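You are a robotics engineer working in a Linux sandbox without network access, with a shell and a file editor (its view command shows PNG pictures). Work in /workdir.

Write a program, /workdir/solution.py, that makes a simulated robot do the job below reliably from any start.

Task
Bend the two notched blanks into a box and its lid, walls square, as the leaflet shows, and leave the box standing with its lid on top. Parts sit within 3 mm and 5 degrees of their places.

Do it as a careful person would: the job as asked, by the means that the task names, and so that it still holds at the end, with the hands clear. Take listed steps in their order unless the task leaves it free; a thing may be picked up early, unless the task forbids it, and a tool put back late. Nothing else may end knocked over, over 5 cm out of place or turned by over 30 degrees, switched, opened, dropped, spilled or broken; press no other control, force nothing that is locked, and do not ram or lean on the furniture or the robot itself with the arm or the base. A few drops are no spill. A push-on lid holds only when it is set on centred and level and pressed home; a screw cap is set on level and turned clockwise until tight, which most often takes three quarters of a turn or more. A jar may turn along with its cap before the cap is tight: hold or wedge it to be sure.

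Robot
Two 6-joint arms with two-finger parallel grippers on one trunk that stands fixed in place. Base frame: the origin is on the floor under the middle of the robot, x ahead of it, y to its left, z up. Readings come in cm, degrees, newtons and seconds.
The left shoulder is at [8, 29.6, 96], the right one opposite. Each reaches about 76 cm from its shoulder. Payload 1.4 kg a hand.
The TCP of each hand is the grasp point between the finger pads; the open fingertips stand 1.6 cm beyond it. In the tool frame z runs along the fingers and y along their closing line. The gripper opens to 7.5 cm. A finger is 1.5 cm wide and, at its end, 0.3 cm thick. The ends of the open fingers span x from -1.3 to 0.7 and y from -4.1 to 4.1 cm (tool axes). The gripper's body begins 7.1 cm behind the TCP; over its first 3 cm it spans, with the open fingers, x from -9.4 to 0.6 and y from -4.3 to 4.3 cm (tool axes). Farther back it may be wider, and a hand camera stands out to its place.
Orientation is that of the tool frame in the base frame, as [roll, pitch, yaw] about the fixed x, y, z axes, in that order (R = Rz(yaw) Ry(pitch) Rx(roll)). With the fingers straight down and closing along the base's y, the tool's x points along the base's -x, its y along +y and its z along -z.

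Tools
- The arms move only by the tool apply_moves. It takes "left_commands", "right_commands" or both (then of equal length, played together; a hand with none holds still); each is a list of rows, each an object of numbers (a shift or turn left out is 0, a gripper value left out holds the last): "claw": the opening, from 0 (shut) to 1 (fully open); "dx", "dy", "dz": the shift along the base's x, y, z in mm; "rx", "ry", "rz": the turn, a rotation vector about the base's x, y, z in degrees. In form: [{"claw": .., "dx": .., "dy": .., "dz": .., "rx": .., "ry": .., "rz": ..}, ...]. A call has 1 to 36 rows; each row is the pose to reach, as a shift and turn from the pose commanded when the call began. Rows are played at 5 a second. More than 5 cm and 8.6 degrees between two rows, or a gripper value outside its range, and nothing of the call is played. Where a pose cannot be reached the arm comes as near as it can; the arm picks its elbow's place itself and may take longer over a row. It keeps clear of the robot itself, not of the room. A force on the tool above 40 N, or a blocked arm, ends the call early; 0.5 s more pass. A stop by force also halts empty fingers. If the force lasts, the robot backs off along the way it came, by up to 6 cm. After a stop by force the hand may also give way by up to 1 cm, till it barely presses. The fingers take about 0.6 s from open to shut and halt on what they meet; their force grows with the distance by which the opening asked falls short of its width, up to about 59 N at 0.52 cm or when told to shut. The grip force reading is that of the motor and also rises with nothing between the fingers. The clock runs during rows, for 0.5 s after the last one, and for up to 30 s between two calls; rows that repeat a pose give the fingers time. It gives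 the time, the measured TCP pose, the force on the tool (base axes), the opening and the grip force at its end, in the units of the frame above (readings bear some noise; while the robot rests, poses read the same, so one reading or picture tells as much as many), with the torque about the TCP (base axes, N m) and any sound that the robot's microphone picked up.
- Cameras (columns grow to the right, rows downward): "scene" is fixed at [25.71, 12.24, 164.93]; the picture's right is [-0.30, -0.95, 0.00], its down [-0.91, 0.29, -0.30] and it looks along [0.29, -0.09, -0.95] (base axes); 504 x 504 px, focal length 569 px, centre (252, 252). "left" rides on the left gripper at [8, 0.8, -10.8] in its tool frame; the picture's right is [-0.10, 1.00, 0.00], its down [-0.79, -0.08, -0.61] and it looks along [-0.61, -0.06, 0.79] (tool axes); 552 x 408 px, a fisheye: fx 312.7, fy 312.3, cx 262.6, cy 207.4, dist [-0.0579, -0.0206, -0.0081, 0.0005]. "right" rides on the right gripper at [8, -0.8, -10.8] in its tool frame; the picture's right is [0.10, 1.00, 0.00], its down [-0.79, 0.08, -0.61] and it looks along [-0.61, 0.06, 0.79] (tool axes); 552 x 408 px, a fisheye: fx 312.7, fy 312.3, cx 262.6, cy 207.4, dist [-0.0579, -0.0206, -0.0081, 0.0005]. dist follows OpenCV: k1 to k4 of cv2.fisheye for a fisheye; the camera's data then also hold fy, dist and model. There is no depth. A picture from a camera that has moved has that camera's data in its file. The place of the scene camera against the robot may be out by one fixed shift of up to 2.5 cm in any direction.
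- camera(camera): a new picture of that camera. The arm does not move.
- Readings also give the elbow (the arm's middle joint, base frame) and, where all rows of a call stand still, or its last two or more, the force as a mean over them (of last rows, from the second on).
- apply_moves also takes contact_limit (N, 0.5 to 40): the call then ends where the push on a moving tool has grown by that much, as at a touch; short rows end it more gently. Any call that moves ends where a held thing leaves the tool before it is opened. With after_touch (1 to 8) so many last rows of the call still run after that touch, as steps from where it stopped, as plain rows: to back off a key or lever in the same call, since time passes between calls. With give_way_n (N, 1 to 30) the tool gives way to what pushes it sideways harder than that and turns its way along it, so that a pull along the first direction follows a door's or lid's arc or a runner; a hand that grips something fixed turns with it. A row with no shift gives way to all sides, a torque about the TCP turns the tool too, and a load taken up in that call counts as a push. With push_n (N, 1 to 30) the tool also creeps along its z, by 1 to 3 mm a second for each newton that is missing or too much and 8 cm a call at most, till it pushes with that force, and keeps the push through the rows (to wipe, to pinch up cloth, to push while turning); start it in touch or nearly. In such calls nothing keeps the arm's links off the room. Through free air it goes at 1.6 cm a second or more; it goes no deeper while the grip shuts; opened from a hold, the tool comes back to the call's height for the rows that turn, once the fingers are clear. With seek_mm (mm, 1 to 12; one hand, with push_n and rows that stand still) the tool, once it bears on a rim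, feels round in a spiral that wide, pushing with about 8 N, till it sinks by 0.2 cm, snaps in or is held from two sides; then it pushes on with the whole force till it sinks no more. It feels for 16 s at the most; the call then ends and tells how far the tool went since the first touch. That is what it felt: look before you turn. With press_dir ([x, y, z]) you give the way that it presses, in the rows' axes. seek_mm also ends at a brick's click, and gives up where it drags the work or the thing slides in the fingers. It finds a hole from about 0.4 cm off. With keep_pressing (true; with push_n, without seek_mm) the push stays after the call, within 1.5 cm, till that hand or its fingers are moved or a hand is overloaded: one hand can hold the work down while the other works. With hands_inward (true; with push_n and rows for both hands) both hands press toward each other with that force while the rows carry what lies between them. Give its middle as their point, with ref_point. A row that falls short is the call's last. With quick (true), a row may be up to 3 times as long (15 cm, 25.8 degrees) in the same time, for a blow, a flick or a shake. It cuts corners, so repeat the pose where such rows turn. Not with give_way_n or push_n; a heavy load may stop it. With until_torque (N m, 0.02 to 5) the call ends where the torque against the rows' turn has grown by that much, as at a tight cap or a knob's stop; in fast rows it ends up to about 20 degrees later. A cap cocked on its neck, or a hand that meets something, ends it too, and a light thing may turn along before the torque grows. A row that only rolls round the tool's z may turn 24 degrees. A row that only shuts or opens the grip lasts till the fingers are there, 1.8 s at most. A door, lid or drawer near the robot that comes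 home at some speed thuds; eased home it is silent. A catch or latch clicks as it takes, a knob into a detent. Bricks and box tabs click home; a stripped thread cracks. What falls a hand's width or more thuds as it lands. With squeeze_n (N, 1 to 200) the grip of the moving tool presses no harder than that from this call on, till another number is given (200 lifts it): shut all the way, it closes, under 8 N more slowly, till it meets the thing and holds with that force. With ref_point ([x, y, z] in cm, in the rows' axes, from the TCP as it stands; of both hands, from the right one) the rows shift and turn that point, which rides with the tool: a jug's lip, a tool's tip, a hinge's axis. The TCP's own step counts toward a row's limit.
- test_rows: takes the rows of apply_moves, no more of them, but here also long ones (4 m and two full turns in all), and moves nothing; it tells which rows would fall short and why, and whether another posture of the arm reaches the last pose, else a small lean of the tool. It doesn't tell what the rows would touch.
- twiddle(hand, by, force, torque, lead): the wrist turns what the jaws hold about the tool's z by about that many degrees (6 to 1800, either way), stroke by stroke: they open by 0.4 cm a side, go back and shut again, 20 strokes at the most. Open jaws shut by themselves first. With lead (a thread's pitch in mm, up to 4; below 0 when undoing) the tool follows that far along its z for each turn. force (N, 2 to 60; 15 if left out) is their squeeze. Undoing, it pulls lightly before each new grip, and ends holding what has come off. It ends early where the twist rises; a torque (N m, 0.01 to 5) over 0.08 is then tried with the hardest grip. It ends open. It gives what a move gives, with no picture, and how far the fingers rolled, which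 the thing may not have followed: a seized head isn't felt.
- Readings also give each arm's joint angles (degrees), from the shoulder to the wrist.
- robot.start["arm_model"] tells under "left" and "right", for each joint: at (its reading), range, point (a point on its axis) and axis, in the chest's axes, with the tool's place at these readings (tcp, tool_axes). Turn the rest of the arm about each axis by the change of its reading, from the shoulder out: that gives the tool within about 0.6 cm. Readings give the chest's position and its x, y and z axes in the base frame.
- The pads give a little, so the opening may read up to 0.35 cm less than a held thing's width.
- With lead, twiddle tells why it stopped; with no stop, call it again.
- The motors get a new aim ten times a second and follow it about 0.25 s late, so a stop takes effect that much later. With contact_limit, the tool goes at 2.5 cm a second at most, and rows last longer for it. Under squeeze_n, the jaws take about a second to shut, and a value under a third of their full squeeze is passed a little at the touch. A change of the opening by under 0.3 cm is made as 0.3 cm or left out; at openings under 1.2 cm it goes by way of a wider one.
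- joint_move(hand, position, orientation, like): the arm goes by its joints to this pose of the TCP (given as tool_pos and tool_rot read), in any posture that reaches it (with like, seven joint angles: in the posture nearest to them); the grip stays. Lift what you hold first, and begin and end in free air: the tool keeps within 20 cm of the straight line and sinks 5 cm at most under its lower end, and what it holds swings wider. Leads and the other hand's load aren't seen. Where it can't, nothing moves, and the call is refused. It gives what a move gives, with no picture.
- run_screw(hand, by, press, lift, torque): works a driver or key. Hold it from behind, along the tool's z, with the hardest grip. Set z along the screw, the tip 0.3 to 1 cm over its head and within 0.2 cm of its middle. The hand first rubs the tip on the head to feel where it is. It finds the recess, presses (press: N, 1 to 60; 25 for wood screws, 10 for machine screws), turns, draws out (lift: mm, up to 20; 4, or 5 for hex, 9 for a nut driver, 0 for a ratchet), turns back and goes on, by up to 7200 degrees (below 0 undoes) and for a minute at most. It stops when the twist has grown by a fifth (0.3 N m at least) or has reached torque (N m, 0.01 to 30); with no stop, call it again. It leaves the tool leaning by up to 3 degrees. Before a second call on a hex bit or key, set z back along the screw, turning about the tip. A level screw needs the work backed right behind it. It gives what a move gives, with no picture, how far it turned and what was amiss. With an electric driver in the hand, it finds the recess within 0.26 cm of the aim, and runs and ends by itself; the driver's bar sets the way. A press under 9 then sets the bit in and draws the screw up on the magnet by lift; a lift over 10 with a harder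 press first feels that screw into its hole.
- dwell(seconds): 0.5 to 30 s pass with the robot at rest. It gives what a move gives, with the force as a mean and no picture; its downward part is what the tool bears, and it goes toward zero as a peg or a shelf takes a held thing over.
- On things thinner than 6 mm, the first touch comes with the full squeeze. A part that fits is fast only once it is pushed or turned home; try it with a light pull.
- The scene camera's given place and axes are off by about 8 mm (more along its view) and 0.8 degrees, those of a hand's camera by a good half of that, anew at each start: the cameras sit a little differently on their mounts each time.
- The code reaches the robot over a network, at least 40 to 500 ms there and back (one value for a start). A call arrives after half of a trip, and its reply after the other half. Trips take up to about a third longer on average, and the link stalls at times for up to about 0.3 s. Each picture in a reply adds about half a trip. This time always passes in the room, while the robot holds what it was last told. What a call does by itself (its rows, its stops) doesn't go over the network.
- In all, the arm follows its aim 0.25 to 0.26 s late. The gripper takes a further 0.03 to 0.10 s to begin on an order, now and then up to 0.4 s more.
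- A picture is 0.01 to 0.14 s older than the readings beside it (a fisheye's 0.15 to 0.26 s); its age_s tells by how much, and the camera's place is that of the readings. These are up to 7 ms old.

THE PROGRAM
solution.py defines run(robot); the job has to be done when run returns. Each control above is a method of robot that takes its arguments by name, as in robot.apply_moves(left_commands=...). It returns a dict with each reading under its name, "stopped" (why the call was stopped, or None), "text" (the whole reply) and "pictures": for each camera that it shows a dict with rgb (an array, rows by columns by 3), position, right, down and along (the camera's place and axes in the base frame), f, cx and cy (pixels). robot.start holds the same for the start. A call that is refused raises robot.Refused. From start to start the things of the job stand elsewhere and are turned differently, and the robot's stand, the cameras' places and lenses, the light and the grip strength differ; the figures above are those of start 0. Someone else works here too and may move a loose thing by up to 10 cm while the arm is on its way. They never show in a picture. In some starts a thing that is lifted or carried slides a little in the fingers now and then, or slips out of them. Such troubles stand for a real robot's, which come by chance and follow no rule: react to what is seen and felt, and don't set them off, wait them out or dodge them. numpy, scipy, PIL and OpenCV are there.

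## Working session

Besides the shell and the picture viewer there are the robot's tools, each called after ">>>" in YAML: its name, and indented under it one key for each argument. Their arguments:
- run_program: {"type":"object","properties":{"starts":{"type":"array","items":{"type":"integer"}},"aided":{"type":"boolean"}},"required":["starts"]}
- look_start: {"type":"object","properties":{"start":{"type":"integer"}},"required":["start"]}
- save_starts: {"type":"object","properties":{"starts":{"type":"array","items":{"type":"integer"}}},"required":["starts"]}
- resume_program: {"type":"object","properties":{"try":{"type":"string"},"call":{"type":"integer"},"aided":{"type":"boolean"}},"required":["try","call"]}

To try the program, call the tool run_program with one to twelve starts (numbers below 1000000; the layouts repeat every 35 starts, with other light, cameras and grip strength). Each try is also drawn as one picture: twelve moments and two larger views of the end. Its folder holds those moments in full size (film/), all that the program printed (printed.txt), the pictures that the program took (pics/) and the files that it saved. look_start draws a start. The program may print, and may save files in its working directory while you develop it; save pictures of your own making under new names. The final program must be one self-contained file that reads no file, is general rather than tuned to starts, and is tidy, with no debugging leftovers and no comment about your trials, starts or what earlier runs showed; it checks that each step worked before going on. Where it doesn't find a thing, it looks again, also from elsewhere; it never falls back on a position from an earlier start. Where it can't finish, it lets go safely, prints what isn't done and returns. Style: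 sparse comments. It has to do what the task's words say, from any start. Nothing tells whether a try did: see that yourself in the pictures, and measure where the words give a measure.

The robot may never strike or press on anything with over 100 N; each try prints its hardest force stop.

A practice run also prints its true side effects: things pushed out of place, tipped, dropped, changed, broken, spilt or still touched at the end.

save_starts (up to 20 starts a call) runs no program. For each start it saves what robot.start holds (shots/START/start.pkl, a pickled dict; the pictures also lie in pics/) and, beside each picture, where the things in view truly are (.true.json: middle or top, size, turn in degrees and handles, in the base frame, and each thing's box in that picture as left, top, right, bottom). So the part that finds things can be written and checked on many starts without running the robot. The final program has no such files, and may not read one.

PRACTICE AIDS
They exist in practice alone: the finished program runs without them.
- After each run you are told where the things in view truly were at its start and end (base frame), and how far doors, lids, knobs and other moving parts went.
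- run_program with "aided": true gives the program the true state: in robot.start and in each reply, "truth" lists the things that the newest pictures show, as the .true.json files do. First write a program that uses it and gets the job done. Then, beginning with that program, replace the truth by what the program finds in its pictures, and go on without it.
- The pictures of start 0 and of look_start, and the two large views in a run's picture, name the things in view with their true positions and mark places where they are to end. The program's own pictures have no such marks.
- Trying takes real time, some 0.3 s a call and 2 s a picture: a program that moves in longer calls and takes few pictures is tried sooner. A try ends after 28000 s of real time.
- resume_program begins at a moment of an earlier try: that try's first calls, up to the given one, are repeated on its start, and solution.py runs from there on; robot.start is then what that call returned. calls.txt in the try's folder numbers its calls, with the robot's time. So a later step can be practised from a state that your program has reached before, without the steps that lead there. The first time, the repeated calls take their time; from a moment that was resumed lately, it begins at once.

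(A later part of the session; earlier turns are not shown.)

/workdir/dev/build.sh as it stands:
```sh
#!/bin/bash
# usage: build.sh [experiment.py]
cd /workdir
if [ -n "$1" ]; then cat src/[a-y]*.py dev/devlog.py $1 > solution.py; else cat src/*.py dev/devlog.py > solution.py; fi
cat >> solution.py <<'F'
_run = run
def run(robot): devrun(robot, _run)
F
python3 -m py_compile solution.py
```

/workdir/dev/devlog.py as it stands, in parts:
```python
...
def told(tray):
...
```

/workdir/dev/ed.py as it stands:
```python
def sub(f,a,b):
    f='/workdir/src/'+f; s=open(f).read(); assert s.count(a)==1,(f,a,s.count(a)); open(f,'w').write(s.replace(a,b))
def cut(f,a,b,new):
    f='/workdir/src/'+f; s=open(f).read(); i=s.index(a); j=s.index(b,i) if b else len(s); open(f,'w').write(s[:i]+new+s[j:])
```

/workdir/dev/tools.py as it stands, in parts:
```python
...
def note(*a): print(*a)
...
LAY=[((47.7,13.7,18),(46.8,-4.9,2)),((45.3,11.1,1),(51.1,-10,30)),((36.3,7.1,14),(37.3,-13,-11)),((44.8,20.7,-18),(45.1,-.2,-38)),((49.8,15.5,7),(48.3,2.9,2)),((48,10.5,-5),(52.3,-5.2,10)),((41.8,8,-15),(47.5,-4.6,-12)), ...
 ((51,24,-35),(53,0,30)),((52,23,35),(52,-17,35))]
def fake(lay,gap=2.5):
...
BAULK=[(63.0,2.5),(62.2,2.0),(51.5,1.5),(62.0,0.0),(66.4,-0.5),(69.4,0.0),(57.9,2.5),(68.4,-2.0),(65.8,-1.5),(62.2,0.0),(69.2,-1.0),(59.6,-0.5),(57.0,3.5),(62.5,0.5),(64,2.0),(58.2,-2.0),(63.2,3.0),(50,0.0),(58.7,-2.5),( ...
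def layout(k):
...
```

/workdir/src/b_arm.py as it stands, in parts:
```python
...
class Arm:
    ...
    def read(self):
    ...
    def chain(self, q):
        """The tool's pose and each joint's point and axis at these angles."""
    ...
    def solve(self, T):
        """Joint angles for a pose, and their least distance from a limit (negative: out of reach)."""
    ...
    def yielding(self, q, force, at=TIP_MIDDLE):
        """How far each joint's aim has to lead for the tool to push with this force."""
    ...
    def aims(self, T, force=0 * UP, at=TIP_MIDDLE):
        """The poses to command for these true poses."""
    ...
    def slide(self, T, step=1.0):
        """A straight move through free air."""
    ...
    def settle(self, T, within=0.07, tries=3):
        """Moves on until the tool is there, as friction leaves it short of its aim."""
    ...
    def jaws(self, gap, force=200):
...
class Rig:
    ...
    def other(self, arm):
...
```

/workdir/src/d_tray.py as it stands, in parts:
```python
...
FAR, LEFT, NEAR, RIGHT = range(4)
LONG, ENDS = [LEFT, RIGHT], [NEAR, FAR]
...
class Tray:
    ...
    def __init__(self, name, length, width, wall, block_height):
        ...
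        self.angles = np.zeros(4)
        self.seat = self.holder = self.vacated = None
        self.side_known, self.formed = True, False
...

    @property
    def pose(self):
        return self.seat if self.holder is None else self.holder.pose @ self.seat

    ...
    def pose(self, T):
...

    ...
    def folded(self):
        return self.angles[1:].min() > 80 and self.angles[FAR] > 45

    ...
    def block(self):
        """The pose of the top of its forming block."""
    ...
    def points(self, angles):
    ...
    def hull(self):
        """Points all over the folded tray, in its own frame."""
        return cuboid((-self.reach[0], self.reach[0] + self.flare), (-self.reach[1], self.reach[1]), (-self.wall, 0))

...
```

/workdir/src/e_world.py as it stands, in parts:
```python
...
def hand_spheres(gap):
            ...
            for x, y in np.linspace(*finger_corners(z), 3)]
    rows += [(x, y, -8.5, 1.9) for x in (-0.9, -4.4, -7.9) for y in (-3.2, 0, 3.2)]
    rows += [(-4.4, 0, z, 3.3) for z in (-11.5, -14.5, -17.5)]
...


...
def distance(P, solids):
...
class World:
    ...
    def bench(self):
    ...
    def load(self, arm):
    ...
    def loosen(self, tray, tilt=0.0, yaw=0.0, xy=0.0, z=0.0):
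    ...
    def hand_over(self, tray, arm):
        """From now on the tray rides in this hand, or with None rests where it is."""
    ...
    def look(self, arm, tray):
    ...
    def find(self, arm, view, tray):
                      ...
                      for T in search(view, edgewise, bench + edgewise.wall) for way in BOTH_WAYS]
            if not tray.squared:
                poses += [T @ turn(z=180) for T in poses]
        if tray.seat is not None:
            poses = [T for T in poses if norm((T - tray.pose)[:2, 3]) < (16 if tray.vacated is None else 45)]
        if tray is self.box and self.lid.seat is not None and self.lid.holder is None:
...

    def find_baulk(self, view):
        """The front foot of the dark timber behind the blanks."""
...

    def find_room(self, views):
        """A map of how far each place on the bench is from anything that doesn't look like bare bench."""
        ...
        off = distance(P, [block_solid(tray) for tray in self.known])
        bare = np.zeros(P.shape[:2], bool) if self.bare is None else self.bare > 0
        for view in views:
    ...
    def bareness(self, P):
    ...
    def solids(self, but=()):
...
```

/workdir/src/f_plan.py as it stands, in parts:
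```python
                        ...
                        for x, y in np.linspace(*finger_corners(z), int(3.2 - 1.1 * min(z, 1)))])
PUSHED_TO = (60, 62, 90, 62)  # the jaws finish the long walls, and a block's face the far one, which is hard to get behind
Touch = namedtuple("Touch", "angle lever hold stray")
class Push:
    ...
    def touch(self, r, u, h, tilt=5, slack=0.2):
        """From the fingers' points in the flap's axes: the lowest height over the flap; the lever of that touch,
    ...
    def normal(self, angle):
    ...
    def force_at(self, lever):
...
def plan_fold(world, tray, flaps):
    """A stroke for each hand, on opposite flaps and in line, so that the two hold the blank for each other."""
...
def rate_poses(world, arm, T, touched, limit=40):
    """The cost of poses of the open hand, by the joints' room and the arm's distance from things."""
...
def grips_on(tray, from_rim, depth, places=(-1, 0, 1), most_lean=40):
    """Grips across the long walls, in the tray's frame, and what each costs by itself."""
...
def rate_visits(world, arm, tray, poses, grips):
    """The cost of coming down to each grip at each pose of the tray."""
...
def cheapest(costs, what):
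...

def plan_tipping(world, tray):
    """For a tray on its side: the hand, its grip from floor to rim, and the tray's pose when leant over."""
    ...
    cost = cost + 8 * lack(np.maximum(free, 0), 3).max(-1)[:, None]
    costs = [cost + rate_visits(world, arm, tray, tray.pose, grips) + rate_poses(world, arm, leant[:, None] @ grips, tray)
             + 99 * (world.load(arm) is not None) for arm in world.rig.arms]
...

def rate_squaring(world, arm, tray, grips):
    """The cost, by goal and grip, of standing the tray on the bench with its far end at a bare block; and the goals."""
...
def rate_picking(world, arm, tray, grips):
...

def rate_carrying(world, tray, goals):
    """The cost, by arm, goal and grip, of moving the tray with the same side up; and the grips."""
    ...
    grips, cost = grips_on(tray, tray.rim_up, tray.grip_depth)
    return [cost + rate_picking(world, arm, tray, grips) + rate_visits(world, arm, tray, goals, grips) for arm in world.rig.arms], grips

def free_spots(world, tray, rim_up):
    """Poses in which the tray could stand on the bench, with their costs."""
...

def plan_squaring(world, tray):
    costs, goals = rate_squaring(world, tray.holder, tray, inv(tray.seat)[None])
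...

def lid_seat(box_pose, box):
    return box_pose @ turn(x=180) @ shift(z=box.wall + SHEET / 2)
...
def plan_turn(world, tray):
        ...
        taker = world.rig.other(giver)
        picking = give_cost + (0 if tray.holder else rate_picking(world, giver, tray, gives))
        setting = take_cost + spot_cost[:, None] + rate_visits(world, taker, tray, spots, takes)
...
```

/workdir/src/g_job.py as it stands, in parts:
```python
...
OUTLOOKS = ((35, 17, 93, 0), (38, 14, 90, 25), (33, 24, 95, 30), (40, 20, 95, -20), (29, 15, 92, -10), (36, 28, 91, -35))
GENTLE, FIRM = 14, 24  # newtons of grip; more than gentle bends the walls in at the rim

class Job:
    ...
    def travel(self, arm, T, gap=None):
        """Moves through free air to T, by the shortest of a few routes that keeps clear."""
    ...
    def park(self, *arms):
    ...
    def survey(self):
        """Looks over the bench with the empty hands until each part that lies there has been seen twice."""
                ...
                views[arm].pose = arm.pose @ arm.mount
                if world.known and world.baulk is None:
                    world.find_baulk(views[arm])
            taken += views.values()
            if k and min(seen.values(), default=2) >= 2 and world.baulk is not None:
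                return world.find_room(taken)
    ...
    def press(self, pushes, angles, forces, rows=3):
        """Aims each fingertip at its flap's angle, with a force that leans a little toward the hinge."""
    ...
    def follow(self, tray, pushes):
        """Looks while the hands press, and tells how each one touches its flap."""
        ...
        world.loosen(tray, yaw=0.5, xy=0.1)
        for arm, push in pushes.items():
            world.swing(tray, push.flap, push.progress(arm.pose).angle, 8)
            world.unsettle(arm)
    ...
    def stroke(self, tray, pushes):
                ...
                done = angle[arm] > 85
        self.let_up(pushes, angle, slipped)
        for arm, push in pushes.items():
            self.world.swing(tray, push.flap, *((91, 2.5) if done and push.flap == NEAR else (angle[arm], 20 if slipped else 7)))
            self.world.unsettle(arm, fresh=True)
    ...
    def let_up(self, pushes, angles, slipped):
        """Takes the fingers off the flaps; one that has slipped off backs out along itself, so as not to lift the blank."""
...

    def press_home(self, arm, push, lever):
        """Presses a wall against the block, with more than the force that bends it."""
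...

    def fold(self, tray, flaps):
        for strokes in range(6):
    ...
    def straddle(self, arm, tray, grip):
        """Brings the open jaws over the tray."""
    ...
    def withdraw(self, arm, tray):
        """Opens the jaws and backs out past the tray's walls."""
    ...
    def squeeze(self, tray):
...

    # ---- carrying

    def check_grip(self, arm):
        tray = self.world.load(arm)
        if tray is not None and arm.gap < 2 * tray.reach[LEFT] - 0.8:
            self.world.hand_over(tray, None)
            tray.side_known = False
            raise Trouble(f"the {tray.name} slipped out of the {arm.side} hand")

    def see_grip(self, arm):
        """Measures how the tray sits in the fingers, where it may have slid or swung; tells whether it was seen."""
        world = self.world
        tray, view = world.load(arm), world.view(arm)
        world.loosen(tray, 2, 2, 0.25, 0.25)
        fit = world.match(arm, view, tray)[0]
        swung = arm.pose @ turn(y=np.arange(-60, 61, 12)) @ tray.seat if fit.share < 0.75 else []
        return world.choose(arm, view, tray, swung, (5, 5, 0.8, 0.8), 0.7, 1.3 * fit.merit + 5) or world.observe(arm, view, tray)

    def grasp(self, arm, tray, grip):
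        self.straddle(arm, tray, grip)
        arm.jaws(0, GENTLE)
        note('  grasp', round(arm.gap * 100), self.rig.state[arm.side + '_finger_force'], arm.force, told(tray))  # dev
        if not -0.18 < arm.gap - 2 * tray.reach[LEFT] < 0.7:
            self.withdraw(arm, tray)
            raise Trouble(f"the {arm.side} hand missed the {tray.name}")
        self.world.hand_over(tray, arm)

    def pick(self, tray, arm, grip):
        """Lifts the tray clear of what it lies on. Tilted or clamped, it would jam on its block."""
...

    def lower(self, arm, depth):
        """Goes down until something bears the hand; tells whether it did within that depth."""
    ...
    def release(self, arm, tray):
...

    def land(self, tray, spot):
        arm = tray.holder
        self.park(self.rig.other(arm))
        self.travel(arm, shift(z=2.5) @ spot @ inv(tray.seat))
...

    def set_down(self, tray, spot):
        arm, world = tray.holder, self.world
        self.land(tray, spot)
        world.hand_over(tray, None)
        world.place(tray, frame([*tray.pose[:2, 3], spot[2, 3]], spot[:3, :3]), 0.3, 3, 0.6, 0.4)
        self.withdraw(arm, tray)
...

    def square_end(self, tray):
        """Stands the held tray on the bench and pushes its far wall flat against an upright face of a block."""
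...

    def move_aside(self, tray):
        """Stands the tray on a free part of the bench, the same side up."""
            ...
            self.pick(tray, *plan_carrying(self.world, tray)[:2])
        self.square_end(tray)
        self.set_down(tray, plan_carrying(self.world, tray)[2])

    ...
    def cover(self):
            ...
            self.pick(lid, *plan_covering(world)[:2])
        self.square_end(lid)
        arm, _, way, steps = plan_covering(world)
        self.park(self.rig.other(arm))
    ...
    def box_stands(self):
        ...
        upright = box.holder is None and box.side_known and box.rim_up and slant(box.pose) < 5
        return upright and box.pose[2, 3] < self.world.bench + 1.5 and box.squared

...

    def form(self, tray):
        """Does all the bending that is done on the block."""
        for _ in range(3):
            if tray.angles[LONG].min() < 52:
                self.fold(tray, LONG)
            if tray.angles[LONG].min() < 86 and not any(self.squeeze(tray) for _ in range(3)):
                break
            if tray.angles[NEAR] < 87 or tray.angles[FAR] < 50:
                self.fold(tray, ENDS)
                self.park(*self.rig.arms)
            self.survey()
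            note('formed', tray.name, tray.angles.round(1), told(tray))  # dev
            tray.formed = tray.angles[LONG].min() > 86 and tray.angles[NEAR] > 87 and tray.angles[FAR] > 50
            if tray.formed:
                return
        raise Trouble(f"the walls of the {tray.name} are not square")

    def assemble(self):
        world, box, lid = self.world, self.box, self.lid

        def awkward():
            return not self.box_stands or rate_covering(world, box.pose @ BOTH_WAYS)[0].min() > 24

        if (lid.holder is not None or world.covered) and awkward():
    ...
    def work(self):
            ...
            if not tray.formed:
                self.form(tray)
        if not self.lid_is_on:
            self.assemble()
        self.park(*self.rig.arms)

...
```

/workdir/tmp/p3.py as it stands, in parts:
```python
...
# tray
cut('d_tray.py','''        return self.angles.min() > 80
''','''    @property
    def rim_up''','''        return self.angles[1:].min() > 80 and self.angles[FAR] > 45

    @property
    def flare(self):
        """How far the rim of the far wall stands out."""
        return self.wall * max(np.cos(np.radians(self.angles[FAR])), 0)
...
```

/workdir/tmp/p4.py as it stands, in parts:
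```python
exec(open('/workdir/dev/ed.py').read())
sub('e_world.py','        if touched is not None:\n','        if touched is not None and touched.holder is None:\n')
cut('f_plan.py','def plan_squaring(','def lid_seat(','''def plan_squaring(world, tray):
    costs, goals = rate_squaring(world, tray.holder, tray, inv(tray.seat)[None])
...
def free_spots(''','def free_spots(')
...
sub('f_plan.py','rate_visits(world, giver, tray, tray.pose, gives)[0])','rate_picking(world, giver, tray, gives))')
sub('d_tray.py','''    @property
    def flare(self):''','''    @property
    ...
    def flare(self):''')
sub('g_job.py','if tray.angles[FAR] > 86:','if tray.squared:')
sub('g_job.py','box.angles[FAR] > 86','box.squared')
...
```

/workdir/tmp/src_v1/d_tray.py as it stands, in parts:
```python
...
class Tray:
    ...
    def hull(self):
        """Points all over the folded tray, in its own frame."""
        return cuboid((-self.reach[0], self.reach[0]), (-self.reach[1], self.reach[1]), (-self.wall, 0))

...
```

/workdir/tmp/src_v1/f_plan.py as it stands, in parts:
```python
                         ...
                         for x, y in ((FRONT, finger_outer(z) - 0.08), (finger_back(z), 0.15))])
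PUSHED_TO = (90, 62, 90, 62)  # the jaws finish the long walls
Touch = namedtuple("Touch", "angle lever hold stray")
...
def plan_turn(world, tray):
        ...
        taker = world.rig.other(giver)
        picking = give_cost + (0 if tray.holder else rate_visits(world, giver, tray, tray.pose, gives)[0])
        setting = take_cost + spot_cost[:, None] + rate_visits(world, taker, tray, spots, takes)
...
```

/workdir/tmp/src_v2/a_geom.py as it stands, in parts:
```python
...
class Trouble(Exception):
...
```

View /workdir/tmp/m.png

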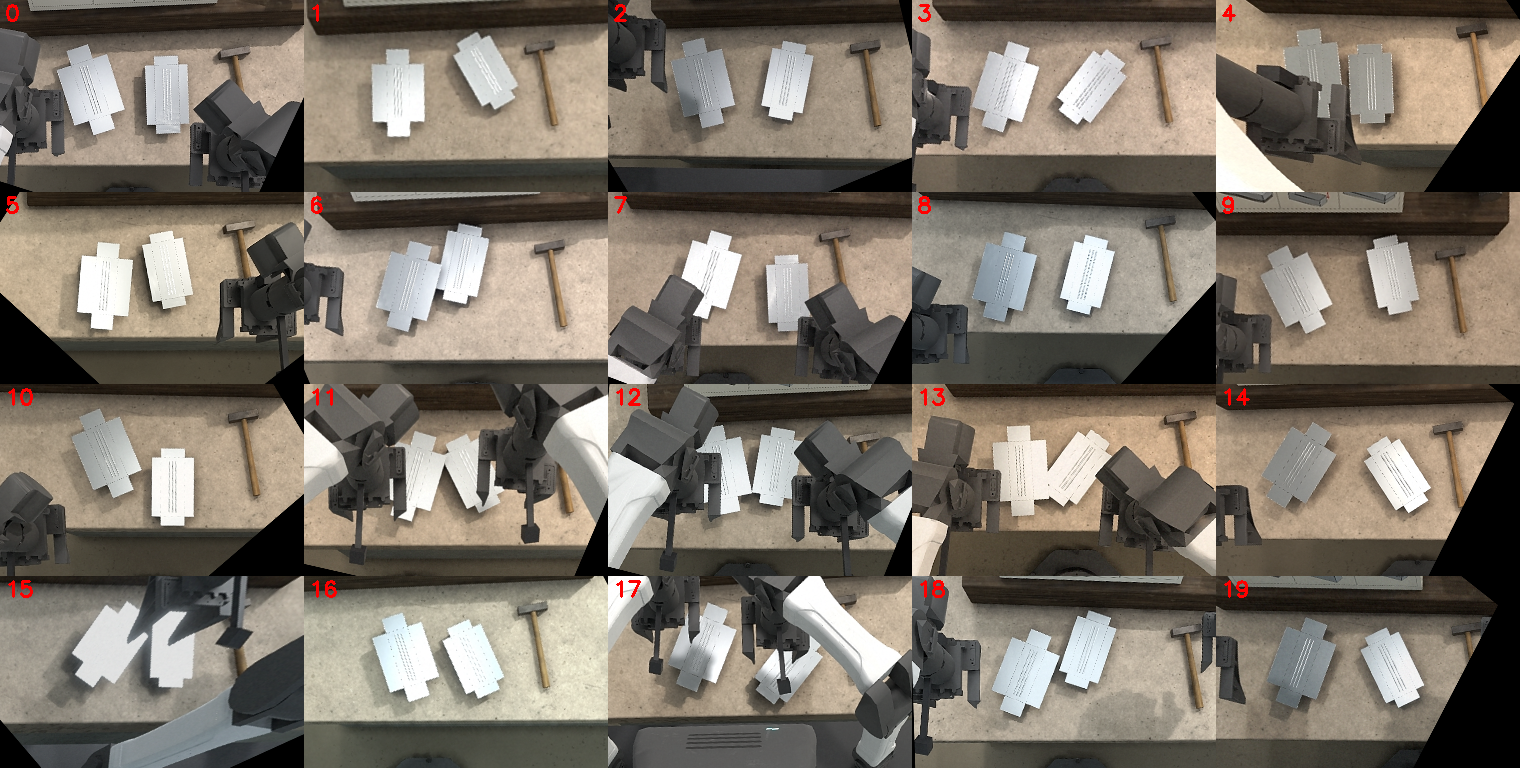

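```bash
cd /workdir && cp -r src tmp/src_v3 && cat > tmp/edit.py <<'F'
exec(open('/workdir/dev/ed.py').read())
# ---- tray
cut('d_tray.py','''        return self.angles[1:].min() > 80''','''    @property
    def rim_up''','''        return self.angles.min() > 80

    @property
    def crosswise(self):
        return abs(abs(heading(self.pose)) - 90) < 33

''')
sub('d_tray.py','self.reach[0] + self.flare)','self.reach[0])')
sub('d_tray.py','self.seat = self.holder = self.vacated = None','self.seat = self.holder = self.vacated = self.home = None')
# ---- world
sub('e_world.py','''            if not tray.squared:
                poses += [T @ turn(z=180) for T in poses]
''','')
sub('e_world.py','''            poses = [T for T in poses if norm((T - tray.pose)[:2, 3]) < (16''','''            poses = [T @ BOTH_WAYS[int(T[:3, 0] @ tray.pose[:3, 0] < 0 and tray.vacated is None)] for T in poses]
            poses = [T for T in poses if norm((T - tray.pose)[:2, 3]) < (16''')
sub('e_world.py','bare = np.zeros(P.shape[:2], bool) if self.bare is None else self.bare > 0','bare = (off < 4) | (self.bare is not None and self.bare > 0)')
cut('e_world.py','    def find_baulk','    def find_room','''    def find_baulk(self, views):
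        """The front foot of the dark timber behind the blanks; tells whether it was seen."""
        x, yaw, y = np.meshgrid(np.arange(40, 80, 0.25), np.arange(-10, 10.1, 1), np.arange(-22, 30, 1.0), indexing="ij")
        x, scores = x - y * np.tan(np.radians(yaw)), []
        for view in views:
            u = [view.project(np.stack([x + dx, y, 0 * y + self.bench], -1)) for dx in (-0.7, 0.7, 4)]
            before, foot, face = (sample(np.log(view.grey + 10), v) for v in u)
            seen = np.all([view.shows(v) for v in u], 0)
            scores.append((np.clip(before - np.maximum(foot, face), 0, 1) * seen).sum(-1) / (seen.sum(-1) + 6))
        k = np.unravel_index(np.sum(scores, 0).argmax(), x.shape[:2])
        note('baulk', np.array([s[k] for s in scores]), float(x[k][22]), float(yaw[k][0]))  # dev
        if max(score[k] for score in scores) > 0.25:
            self.baulk = shift(x[k][22] - 0.5, 0, self.bench) @ turn(z=yaw[k][0])
        return self.baulk is not None

''')
sub('g_job.py','''                if world.known and world.baulk is None:
                    world.find_baulk(views[arm])
            taken += views.values()
            if k and min(seen.values(), default=2) >= 2 and world.baulk is not None:''','''            taken += views.values()
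            if k and min(seen.values(), default=2) >= 2 and (world.baulk is not None or world.find_baulk(taken)):''')
sub('e_world.py','rows += [(x, y, -8.5, 1.9) for x in (-0.9, -4.4, -7.9) for y in (-3.2, 0, 3.2)]','rows += [(x, y, -8.4, 2.0) for x in (-0.8, -4.4, -8.1) for y in (-3.3, 0, 3.3)]')
# ---- plans
sub('f_plan.py',"PUSHED_TO = (60, 62, 90, 62)  # the jaws finish the long walls, and a block's face the far one, which is hard to get behind","PUSHED_TO = (90, 62, 90, 62)  # the jaws finish the long walls")
cut('f_plan.py','def rate_squaring','def rate_carrying','')
cut('f_plan.py','def plan_squaring','def lid_seat','')
sub('f_plan.py','cost + rate_picking(world, arm, tray, grips) +','cost + rate_visits(world, arm, tray, tray.pose, grips) +')
sub('f_plan.py','rate_picking(world, giver, tray, gives)','rate_visits(world, giver, tray, tray.pose, gives)[0]')
sub('f_plan.py','def plan_tipping','''def plan_slewing(world, tray):
    """How to turn a block crosswise, or back home once its blank is folded: the hand, its grip, and a move sideways,
    a turn and another move sideways. Moved lengthwise, the blank would leave its block behind."""
    headings = vec(heading(tray.home)) if tray.folded else np.arange(70, 111, 10.0)
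    turns = (np.r_[headings, headings + 180] - heading(tray.pose) + 180) % 360 - 180
    before, by, after = (v.reshape(-1, 1) for v in np.meshgrid(np.arange(-6, 6.1, 1.5), turns[abs(turns) < 125], np.arange(-6, 6.1, 1.5)))
    part = np.arange(-1, 8) / 6
    ways = tray.pose @ shift(y=before * (part >= 0)) @ turn(z=by * np.clip(part, 0, 1)) @ shift(y=after * (part > 1))
    (x, y), goals, others = tray.reach[:2], ways[:, -1], world.solids([tray])
    foot = cuboid((-x, x), (-y, y), (-tray.block_height,) * 2)[::4]
    outline = np.vstack([tray.points(tray.angles)[::12], tray.hull()[::2], foot])
    cost = 6 * lack(distance(apply(ways[:, 1:], outline), others).min((1, 2)) - 0.2, 1.3)
    cost += 3 * lack(world.bareness(apply(goals, foot)), 2).mean(1) + ((before / 5) ** 2 + (after / 5) ** 2 + (by / 100) ** 2)[:, 0]
    if tray.folded:
        cost += (norm((goals - tray.home)[:, :2, 3]) / 2) ** 2
    else:
        hands = np.vstack([cuboid((s * (x + 1), s * (x + 3.5 + out)), (-y, y), (z, z))[::4]
                           for s in (-1, 1) for out, z in ((0, -tray.wall), (3, 1.5))])
        cost += 5 * lack(distance(apply(goals, hands), others).min(1) + 0.5, 3) + 4 * lack(world.bareness(apply(goals, hands)), 1.5).mean(1)
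        cost += ((abs(heading(tray.pose) + by[:, 0]) - 90) / 22) ** 2
    some = np.argsort(cost)[:60]
    grips, grip_cost = grips_on(tray, False, tray.grip_depth, (0,), 24)
    costs = [cost[some, None] + grip_cost + 99 * (world.load(arm) is not None)
             + rate_visits(world, arm, tray, ways[some][:, [0, 1, 4, 7, 8]], grips).reshape(len(some), 5, -1).max(1) for arm in world.rig.arms]
    i, j, k = cheapest(costs, f"turn the block of the {tray.name}")
    note('slew', world.rig.arms[i].side, tray.name, float(before[some[j], 0]), float(by[some[j], 0]), float(after[some[j], 0]), float(cost[some[j]]))  # dev
    return world.rig.arms[i], grips[k], (shift(y=before[some[j], 0]), turn(z=by[some[j], 0]), shift(y=after[some[j], 0]))


def plan_tipping''')
# ---- job
sub('g_job.py','GENTLE, FIRM = 14, 24  # newtons of grip; more than gentle bends the walls in at the rim','GENTLE, FIRM = 14, 24  # newtons of grip; more than gentle bends the tall walls in, unless the block backs them\nDRAG = 1.8  # newtons that slide a block, for each cm of its height')
cut('g_job.py','''        for arm, push in pushes.items():
            if done and push.flap == NEAR:''','''        self.let_up(''','''        home = done and all(push.flap in ENDS for push in pushes.values())
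        if home:
            self.press_home(pushes, force, touches)
            angle = {arm: touch.angle for arm, touch in self.follow(tray, pushes).items()}
            done = home = min(angle.values()) > 83
''')
sub('g_job.py','(91, 2.5) if done and push.flap == NEAR else','(91, 2.5) if home else')
cut('g_job.py','    def press_home','    def fold(','''    def press_home(self, pushes, force, touches):
        """Presses both end walls against the block, with more than the force that bends them."""
        wanted = {arm: min(1.2 * push.force_at(touches[arm].lever) + 4, 21) for arm, push in pushes.items()}
        self.press(pushes, dict.fromkeys(pushes, 90), force, rows=4)
        for _ in range(7):
            short = {arm: wanted[arm] - arm.force @ push.normal(90) for arm, push in pushes.items()}
            note('    home', [round(float(v)) for v in wanted.values()], [round(float(v)) for v in short.values()], told(pushes[self.left].tray))  # dev
            extra = {arm: arm.yielding(arm.joints, -np.clip(short[arm] + 1, 0, 3) * push.normal(93), push.tip) for arm, push in pushes.items()}
            if max(short.values()) < 0.5 or not self.rig.move({arm: [arm.chain(arm.solve(arm.aim)[0] + extra[arm])[0]] for arm in pushes}, rows=2):
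                break

''')
sub('g_job.py','''    # ---- carrying
''','''    def slew(self, tray):
        """Takes blank and block between the jaws and turns them on the bench."""
        arm, grip, moves = plan_slewing(self.world, tray)
        self.park(self.rig.other(arm))
        self.clasp(arm, tray, grip, FIRM)
        held = inv(tray.pose) @ arm.pose
        for move in moves:
            if not np.allclose(move, np.eye(4)):
                goal, drag = tray.pose @ move, DRAG * tray.block_height * np.sign(move[1, 3]) * tray.pose[:3, 1]
                self.rig.move({arm: arm.aims(line(arm.pose, goal @ held, 0.6), drag)})
                reached = inv(goal) @ arm.pose @ inv(held)
                tray.pose = goal @ shift(y=reached[1, 3]) @ turn(z=heading(reached))
                arm.slide(tray.pose @ held)
                arm.settle(tray.pose @ held, 0.1, 2)
                note('  slewed', between(np.eye(4), reached), arm.force, arm.gap, tray.pose[:2, 3], told(tray))  # dev
        self.withdraw(arm, tray)
        self.world.loosen(tray, yaw=4, xy=0.5, z=0.1)
        if not self.world.look(arm, tray):
            self.survey()
        note('  slewn', tray.pose[:3, 3], heading(tray.pose), told(tray))  # dev

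    # ---- carrying
''')
cut('g_job.py','    def check_grip','    def see_grip','''    def check_grip(self, arm):
        """Notices a tray that has slipped out, or has turned in the fingers; that one is laid down."""
        tray = self.world.load(arm)
        if tray is None or arm.gap > 2 * tray.reach[LEFT] - 0.8:
            return
        self.world.hand_over(tray, None)
        tray.side_known = False
        if arm.gap > 1:
            self.lay_down(arm, tray)
        arm.jaws(7.5)
        raise Trouble(f"the {tray.name} slipped in the {arm.side} hand")

    def lay_down(self, arm, tray):
        """Lowers whatever is in the hand until the bench bears it, at the nearest free spot."""
        world = self.world
        tray.pose = shift(z=50) @ tray.pose
        spots, cost = free_spots(world, tray, False)
        hands = shift(z=8) @ spots @ turn(y=-10) @ DOWN
        costs = cost + rate_poses(world, arm, hands, None) + norm((hands - arm.pose)[:, :2, 3]) / 10
        self.travel(arm, hands[costs.argmin()])
        self.lower(arm, 7 + tray.wall)
        tray.pose = spots[costs.argmin()]
        arm.jaws(7.5)
        arm.slide(shift(z=7) @ arm.pose)

''')
cut('g_job.py','    def grasp(self','    def lower(','''    def clasp(self, arm, tray, grip, force):
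        self.straddle(arm, tray, grip)
        arm.jaws(0, force)
        note('  grasp', round(arm.gap * 100), self.rig.state[arm.side + '_finger_force'], arm.force, told(tray))  # dev
        if not -0.18 < arm.gap - 2 * tray.reach[LEFT] < 0.7:
            self.withdraw(arm, tray)
            raise Trouble(f"the {arm.side} hand missed the {tray.name}")

    def grasp(self, arm, tray, grip):
        self.clasp(arm, tray, grip, GENTLE)
        self.world.hand_over(tray, arm)

    def pick(self, tray, arm, grip):
        """Lifts the tray clear of what it lies on. Tilted or clamped, it would jam on its block."""
        self.park(self.rig.other(arm))
        self.grasp(arm, tray, grip)
        top, step = apply(tray.pose, tray.hull())[:, 2].max(), (tray.wall + 2.5) * UP
        for _ in range(4):
            arm.slide(frame(step) @ arm.pose, 0.4)
            self.check_grip(arm)
            self.see_grip(arm)
            clear = apply(tray.pose, tray.hull())[:, 2].min() - top
            note('  picked', float(clear), arm.force, told(tray))  # dev
            if clear > 0.8:
                return arm.jaws(0, FIRM if tray is self.lid and not tray.rim_up else GENTLE)
            step = UP * (2 - clear) - np.sign(tray.pose[2, 0]) * tray.pose[:3, 0] * (1, 1, 0)  # toward the end that has hooked
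        self.lower(arm, 8)
        self.release(arm, tray)
        raise Trouble(f"the {tray.name} does not come free")

''')
sub('g_job.py','''    def land(self, tray, spot):
        arm = tray.holder
''','''    def set_down(self, tray, spot):
        arm, world = tray.holder, self.world
''')
sub('g_job.py','''
    def set_down(self, tray, spot):
        arm, world = tray.holder, self.world
        self.land(tray, spot)
''','')
cut('g_job.py','    def square_end','    def move_aside','')
s=open('/workdir/src/g_job.py').read()
s=s.replace('        self.square_end(tray)\n','').replace('        self.square_end(lid)\n','').replace(' and box.squared','')
open('/workdir/src/g_job.py','w').write(s)
cut('g_job.py','    def form(self','    def assemble','''    def form(self, tray):
        """Bends the long walls, then the end walls, for which the block is turned so that both hands get behind them."""
        for _ in range(3):
            if tray.angles[LONG].min() < 52:
                if tray.crosswise:
                    raise Trouble(f"the {tray.name} lies crosswise")
                self.fold(tray, LONG)
            if tray.angles[LONG].min() < 86 and not any(self.squeeze(tray) for _ in range(3)):
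                break
            if tray.angles[ENDS].min() < 86:
                if not tray.crosswise:
                    tray.home = tray.pose
                    self.slew(tray)
                self.fold(tray, ENDS)
                self.park(*self.rig.arms)
            self.survey()
            note('formed', tray.name, tray.angles.round(1), told(tray))  # dev
            tray.formed = tray.angles.min() > 86
            if tray.formed:
                return
        raise Trouble(f"the walls of the {tray.name} are not square")

''')
sub('g_job.py','''                if tray.crosswise:
                    raise Trouble(f"the {tray.name} lies crosswise")
''','')
sub('g_job.py','''                self.form(tray)
''','''                self.form(tray)
            if tray.vacated is None and tray.home is not None and tray.crosswise:
                self.slew(tray)
''')
F
python3 tmp/edit.py && dev/build.sh && grep -n "flare\|squared\|square_end\|land(" src/*.py; cat > tmp/t6.py <<'F'
exec(open('dev/tools.py').read())
import time
from multiprocessing import Pool
def one(k):
    out=[]
    def nt(*a):
        if a[0]=='plan': out.append('F'+str(a[2]))
        elif a[0]=='slew': out.append('%s %.0f,%.0f,%.0f c%.1f'%(a[1][0],*a[3:7]))
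        else: out.append('%.1f'%a[2])
    globals()['note']=nt
    job=layout(k); w=job.world; t0=time.time()
    X,Y=np.meshgrid(np.arange(10,70,.5),np.arange(-40,50,.5),indexing='ij')
    w.bare=cv2.distanceTransform(((X>BAULK[k][0]-33)&(X<BAULK[k][0])&(Y>min(LAY[k][1][1]-13,LAY[k][0][1]-35))).astype('u1'),cv2.DIST_L2,5)/2
    try:
        for t in w.trays:
            t.angles[:]=(0,90,0,90); t.home=t.pose
            a,g,m=plan_slewing(w,t); t.pose=t.pose@m[0]@m[1]@m[2]
            plan_fold(w,t,ENDS); t.angles[:]=90
            a,g,m=plan_slewing(w,t); t.pose=t.pose@m[0]@m[1]@m[2]; out.append('|')
    except Trouble as e: out.append('FAIL '+str(e))
    return f'{k} {time.time()-t0:.0f}s '+' '.join(out)
with Pool(2) as p:
    for r in p.map(one,range(len(LAY))): print(r)
F
python3 tmp/t6.py
```

```text
0 12s 0.7 l 0,62,0 c0.6 F[ 2.7  2.7 14.1] 0.5 l 0,-62,0 c0.4 | 1.0 r -2,78,0 c0.9 F[ 3.4  3.1 11.9] 0.8 r 0,-78,2 c0.7 |
1 12s 0.9 l 0,-91,0 c0.8 F[2.6 2.7 9.5] 0.9 l 0,91,0 c0.8 | 0.7 r 2,60,0 c0.5 F[ 3.4  3.2 10.2] 0.7 r 0,-60,-2 c0.4 |
2 15s 0.8 r 0,76,0 c0.6 F[2.6 2.6 8.9] 0.8 r 0,-76,0 c0.6 | 0.8 r 0,-69,0 c0.7 F[ 3.4  3.5 11. ] 0.6 r 0,69,0 c0.5 |
3 13s 0.5 l 0,-72,0 c0.5 F[ 2.6  2.9 14.1] 0.5 l 0,72,0 c0.5 | 0.6 l 0,-52,0 c0.4 F[3.5 3.2 7.5] 0.5 l 0,52,0 c0.3 |
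4 12s 1.4 l 3,73,2 c1.3 F[ 2.7  4.1 13.7] 1.0 l -2,-73,-3 c1.0 | 3.0 r -6,78,-2 c2.5 F[ 3.4  3.3 10.5] 2.6 r 2,-78,4 c2.1 |
5 12s 0.8 l 0,-85,0 c0.8 F[ 2.6  3.6 12.4] 0.8 l 0,85,0 c0.7 | 1.9 r -3,80,0 c1.4 F[ 3.4  3.1 10.8] 1.5 r 0,-80,3 c1.0 |
6 13s 1.8 l 4,-75,0 c1.5 F[2.8 3.7 7. ] 1.5 l 0,75,-3 c1.5 | 2.4 r -4,-58,-2 c2.2 F[3.7 3.4 8.1] 1.4 r 2,58,3 c1.3 |
7 12s 1.1 l 0,-63,0 c0.6 F[ 2.5  2.7 13.6] 0.9 l 0,63,0 c0.4 | 0.8 r 0,88,0 c0.8 F[ 3.6  3.2 11.4] 0.8 r 0,-88,0 c0.8 |
8 12s 0.6 l 0,-76,0 c0.6 F[ 2.6  2.8 14.2] 0.6 l 0,76,0 c0.6 | 1.2 r 0,94,0 c1.1 F[ 3.4  3.4 12.2] 0.9 r 0,-94,0 c0.9 |
9 12s 0.4 l 0,64,0 c0.4 F[ 2.6  3.  10.3] 0.4 l 0,-64,0 c0.4 | 2.9 r 3,58,0 c1.6 F[ 4.   3.2 12.4] 2.0 r 0,-58,-3 c0.7 |
10 1s FAIL no clear way to turn the block of the box
11 12s 1.0 l 2,-74,-2 c1.0 F[2.7 3.7 5.7] 0.8 l 2,74,-2 c0.7 | 2.2 r -6,64,0 c2.2 F[3.7 3.3 7.2] 1.8 r 0,-64,4 c1.8 |
12 14s 1.2 l 3,69,0 c1.2 F[ 2.8  4.3 10.4] 0.9 l 0,-69,-3 c0.8 | 2.3 r -4,90,-3 c2.3 F[ 3.8  3.4 11.6] 2.0 r 3,-90,4 c2.0 |
13 13s 2.9 l 4,-83,2 c1.9 F[ 2.7  3.1 14.1] 1.7 l -2,83,-3 c1.7 | 1.5 l -4,-53,0 c1.4 F[ 3.3  3.2 12.7] 1.1 l 0,53,4 c1.1 |
14 13s 0.4 l 0,-58,0 c0.3 F[ 2.6  2.7 14.1] 0.4 l 0,58,0 c0.3 | 0.5 r 2,57,0 c0.5 F[ 3.4  3.2 12.2] 0.5 r 0,-57,-2 c0.4 |
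15 14s 0.4 l 0,-54,0 c0.4 F[ 2.6  3.7 11.9] 0.3 l 0,54,0 c0.3 | 1.3 l -3,-77,-2 c1.2 F[3.7 3.2 7.8] 1.1 l 2,77,3 c1.0 |
16 14s 0.8 r 2,72,0 c0.6 F[ 2.6  3.  10.1] 0.8 r 0,-72,-2 c0.6 | 0.9 r -3,66,0 c0.9 F[ 3.9  3.2 10.8] 0.8 r 0,-66,3 c0.8 |
17 15s 0.5 l 0,-69,0 c0.5 F[ 2.6  2.7 12. ] 0.5 l 0,69,0 c0.5 | 0.4 r 2,-52,0 c0.4 F[ 3.7  3.5 10.1] 0.4 r 0,52,-2 c0.4 |
18 13s 0.9 l 3,-69,0 c0.9 F[ 2.6  3.4 13. ] 0.8 l 0,69,-3 c0.8 | 2.1 r -2,89,-2 c1.8 F[3.9 3.3 3.3] 1.3 r 2,-89,2 c1.0 |
19 13s 0.5 l 0,-70,0 c0.5 F[ 2.7  2.7 12.8] 0.5 l 0,70,0 c0.5 | 0.6 r 2,64,0 c0.5 F[ 3.5  3.2 12.2] 0.6 r 0,-64,-2 c0.5 |
20 11s 0.4 l 0,-55,0 c0.3 F[2.8 3.3 5.3] 0.4 l 0,55,0 c0.3 | 3.6 r 2,40,0 c1.1 F[ 3.7  3.2 10.8] 2.7 r 0,-40,-2 c0.2 |
21 10s 0.4 l 0,55,0 c0.3 F[ 2.6  3.1 14.1] 0.4 l 0,-55,0 c0.3 | 0.6 r 2,55,0 c0.5 F[ 3.5  3.2 12.9] 0.4 r 0,-55,-2 c0.4 |
```

```bash
cd /workdir && cat > tmp/q.py <<'F'
exec(open('dev/tools.py').read())
job=layout(10); w=job.world; t=w.box
for a in job.rig.arms:
    for lean in (24,40):
        g,c=grips_on(t,False,t.grip_depth,(0,),lean)
        print(a.side,lean,[(h,int(a.solve(shift(53.5,1.7,80.4)@turn(z=h)@g)[1].max()),int(a.solve(shift(53.5,1.7,86.5)@turn(z=h)@g)[1].max())) for h in range(-90,91,20)])
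print(job.left.limits, job.left.points)
F
python3 tmp/q.py
```

```text
left 24 [(-90, 6, 6), (-70, 16, 6), (-50, 23, 15), (-30, 25, 17), (-10, 23, 14), (10, 15, 4), (30, 8, 8), (50, -21, -23), (70, -21, -22), (90, 6, 6)]
left 40 [(-90, 25, 18), (-70, 44, 39), (-50, 53, 49), (-30, 56, 52), (-10, 53, 48), (10, 43, 38), (30, 23, 16), (50, -21, -23), (70, -21, -22), (90, 25, 18)]
right 24 [(-90, 3, 3), (-70, -22, -24), (-50, -25, -27), (-30, 5, -5), (-10, -3, -11), (10, 10, -3), (30, 14, 3), (50, 12, 0), (70, 2, -20), (90, 3, 3)]
right 40 [(-90, 18, 10), (-70, -22, -23), (-50, -25, -27), (-30, 13, 13), (-10, 32, 27), (10, 45, 40), (30, 49, 45), (50, 47, 43), (70, 38, 33), (90, 18, 10)]
[[-148.  173.]
 [ -88.  118.]
 [   2.  175.]
 [ -88.   88.]
 [   2.  178.]
 [-118.  118.]] [[  6.    30.    91.9 ]
 [  7.79  29.11  95.99]
 [ 11.14  27.45 122.12]
 [ 33.53  16.34 125.5 ]
 [ 37.08  14.59 118.1 ]
 [ 33.54  16.34 114.57]]
```

```bash
cd /workdir && cat > tmp/edit.py <<'F'
exec(open('/workdir/dev/ed.py').read())
sub('f_plan.py','np.argsort(cost)[:60]','np.argsort(cost)[:150]')
sub('f_plan.py','grips_on(tray, False, tray.grip_depth, (0,), 24)','grips_on(tray, False, tray.grip_depth, (0,))')
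F
python3 tmp/edit.py && dev/build.sh; cat > tmp/t7.py <<'F'
exec(open('dev/tools.py').read())
from multiprocessing import Pool
def one(p):
    out=[]
    globals()['note']=lambda *a: out.append('%.0f'%a[2]) if a[0]=='  cheapest' else None
    job=fake(((45,70,0),p)); w=job.world; w.baulk=shift(p[0]+12,0,76); t=w.lid
    X,Y=np.meshgrid(np.arange(10,70,.5),np.arange(-40,50,.5),indexing='ij')
    w.bare=cv2.distanceTransform(((X>p[0]-21)&(X<p[0]+12)).astype('u1'),cv2.DIST_L2,5)/2
    try:
        t.angles[:]=(0,90,0,90); t.home=t.pose
        a,g,m=plan_slewing(w,t); t.pose=t.pose@m[0]@m[1]@m[2]; t.angles[:]=90
        a,g,m=plan_slewing(w,t)
    except Trouble as e: out.append('FAIL')
    return '/'.join(out)
with Pool(2) as p:
    for x in (56,52,30):
        for y in (-20,-10,0,10,20): print(x,y,p.map(one,[(x,y,h) for h in(-38,-20,0,20,38)]))
F
python3 tmp/t7.py
```

```text
56 -20 ['1/1', '1/1', '1/1', '1/1', '1/1']
56 -10 ['3/2', '2/2', '2/2', '2/1', '1/1']
56 0 ['2/2', '2/2', '2/2', '2/2', '2/2']
56 10 ['1/1', '2/1', '2/2', '2/2', '3/2']
56 20 ['1/1', '1/1', '1/1', '1/1', '1/1']
52 -20 ['0/0', '1/0', '1/1', '1/1', '0/0']
52 -10 ['1/1', '1/1', '1/1', '1/1', '1/1']
52 0 ['1/1', '2/1', '2/2', '2/1', '1/1']
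52 10 ['1/1', '1/1', '1/1', '1/1', '1/1']
52 20 ['0/0', '1/1', '1/1', '1/0', '0/0']
30 -20 ['0/0', '1/0', '1/1', '1/1', '0/0']
30 -10 ['0/0', '1/1', '1/1', '1/1', '0/0']
30 0 ['0/0', '1/1', '1/1', '1/1', '0/0']
30 10 ['0/0', '1/1', '1/1', '1/1', '0/0']
30 20 ['0/0', '1/1', '1/1', '1/0', '0/0']
```

>>> run_program:
  starts: [1]
  aided: true

```text
start 1: the program ran to its end; ended at 420 s after 208 calls; force stops 0; side effects: none; picture: runs/031_start1/film.png
truly, at the start (base frame, cm): 
truly, at the end (base frame, cm): 
Looking again: lost sight of the box.
Looking again: lost sight of the box.
Looking again: lost sight of the box.
Looking again: lost sight of the box.
Looking again: lost sight of the box.
Looking again: lost sight of the box.
Looking again: lost sight of the box.
Looking again: lost sight of the box.
Looking again: lost sight of the box.
Looking again: lost sight of the box.
Not done: the walls of the box are not all bent square; the walls of the lid are not all bent square; the lid is not seen to be on the standing box
```

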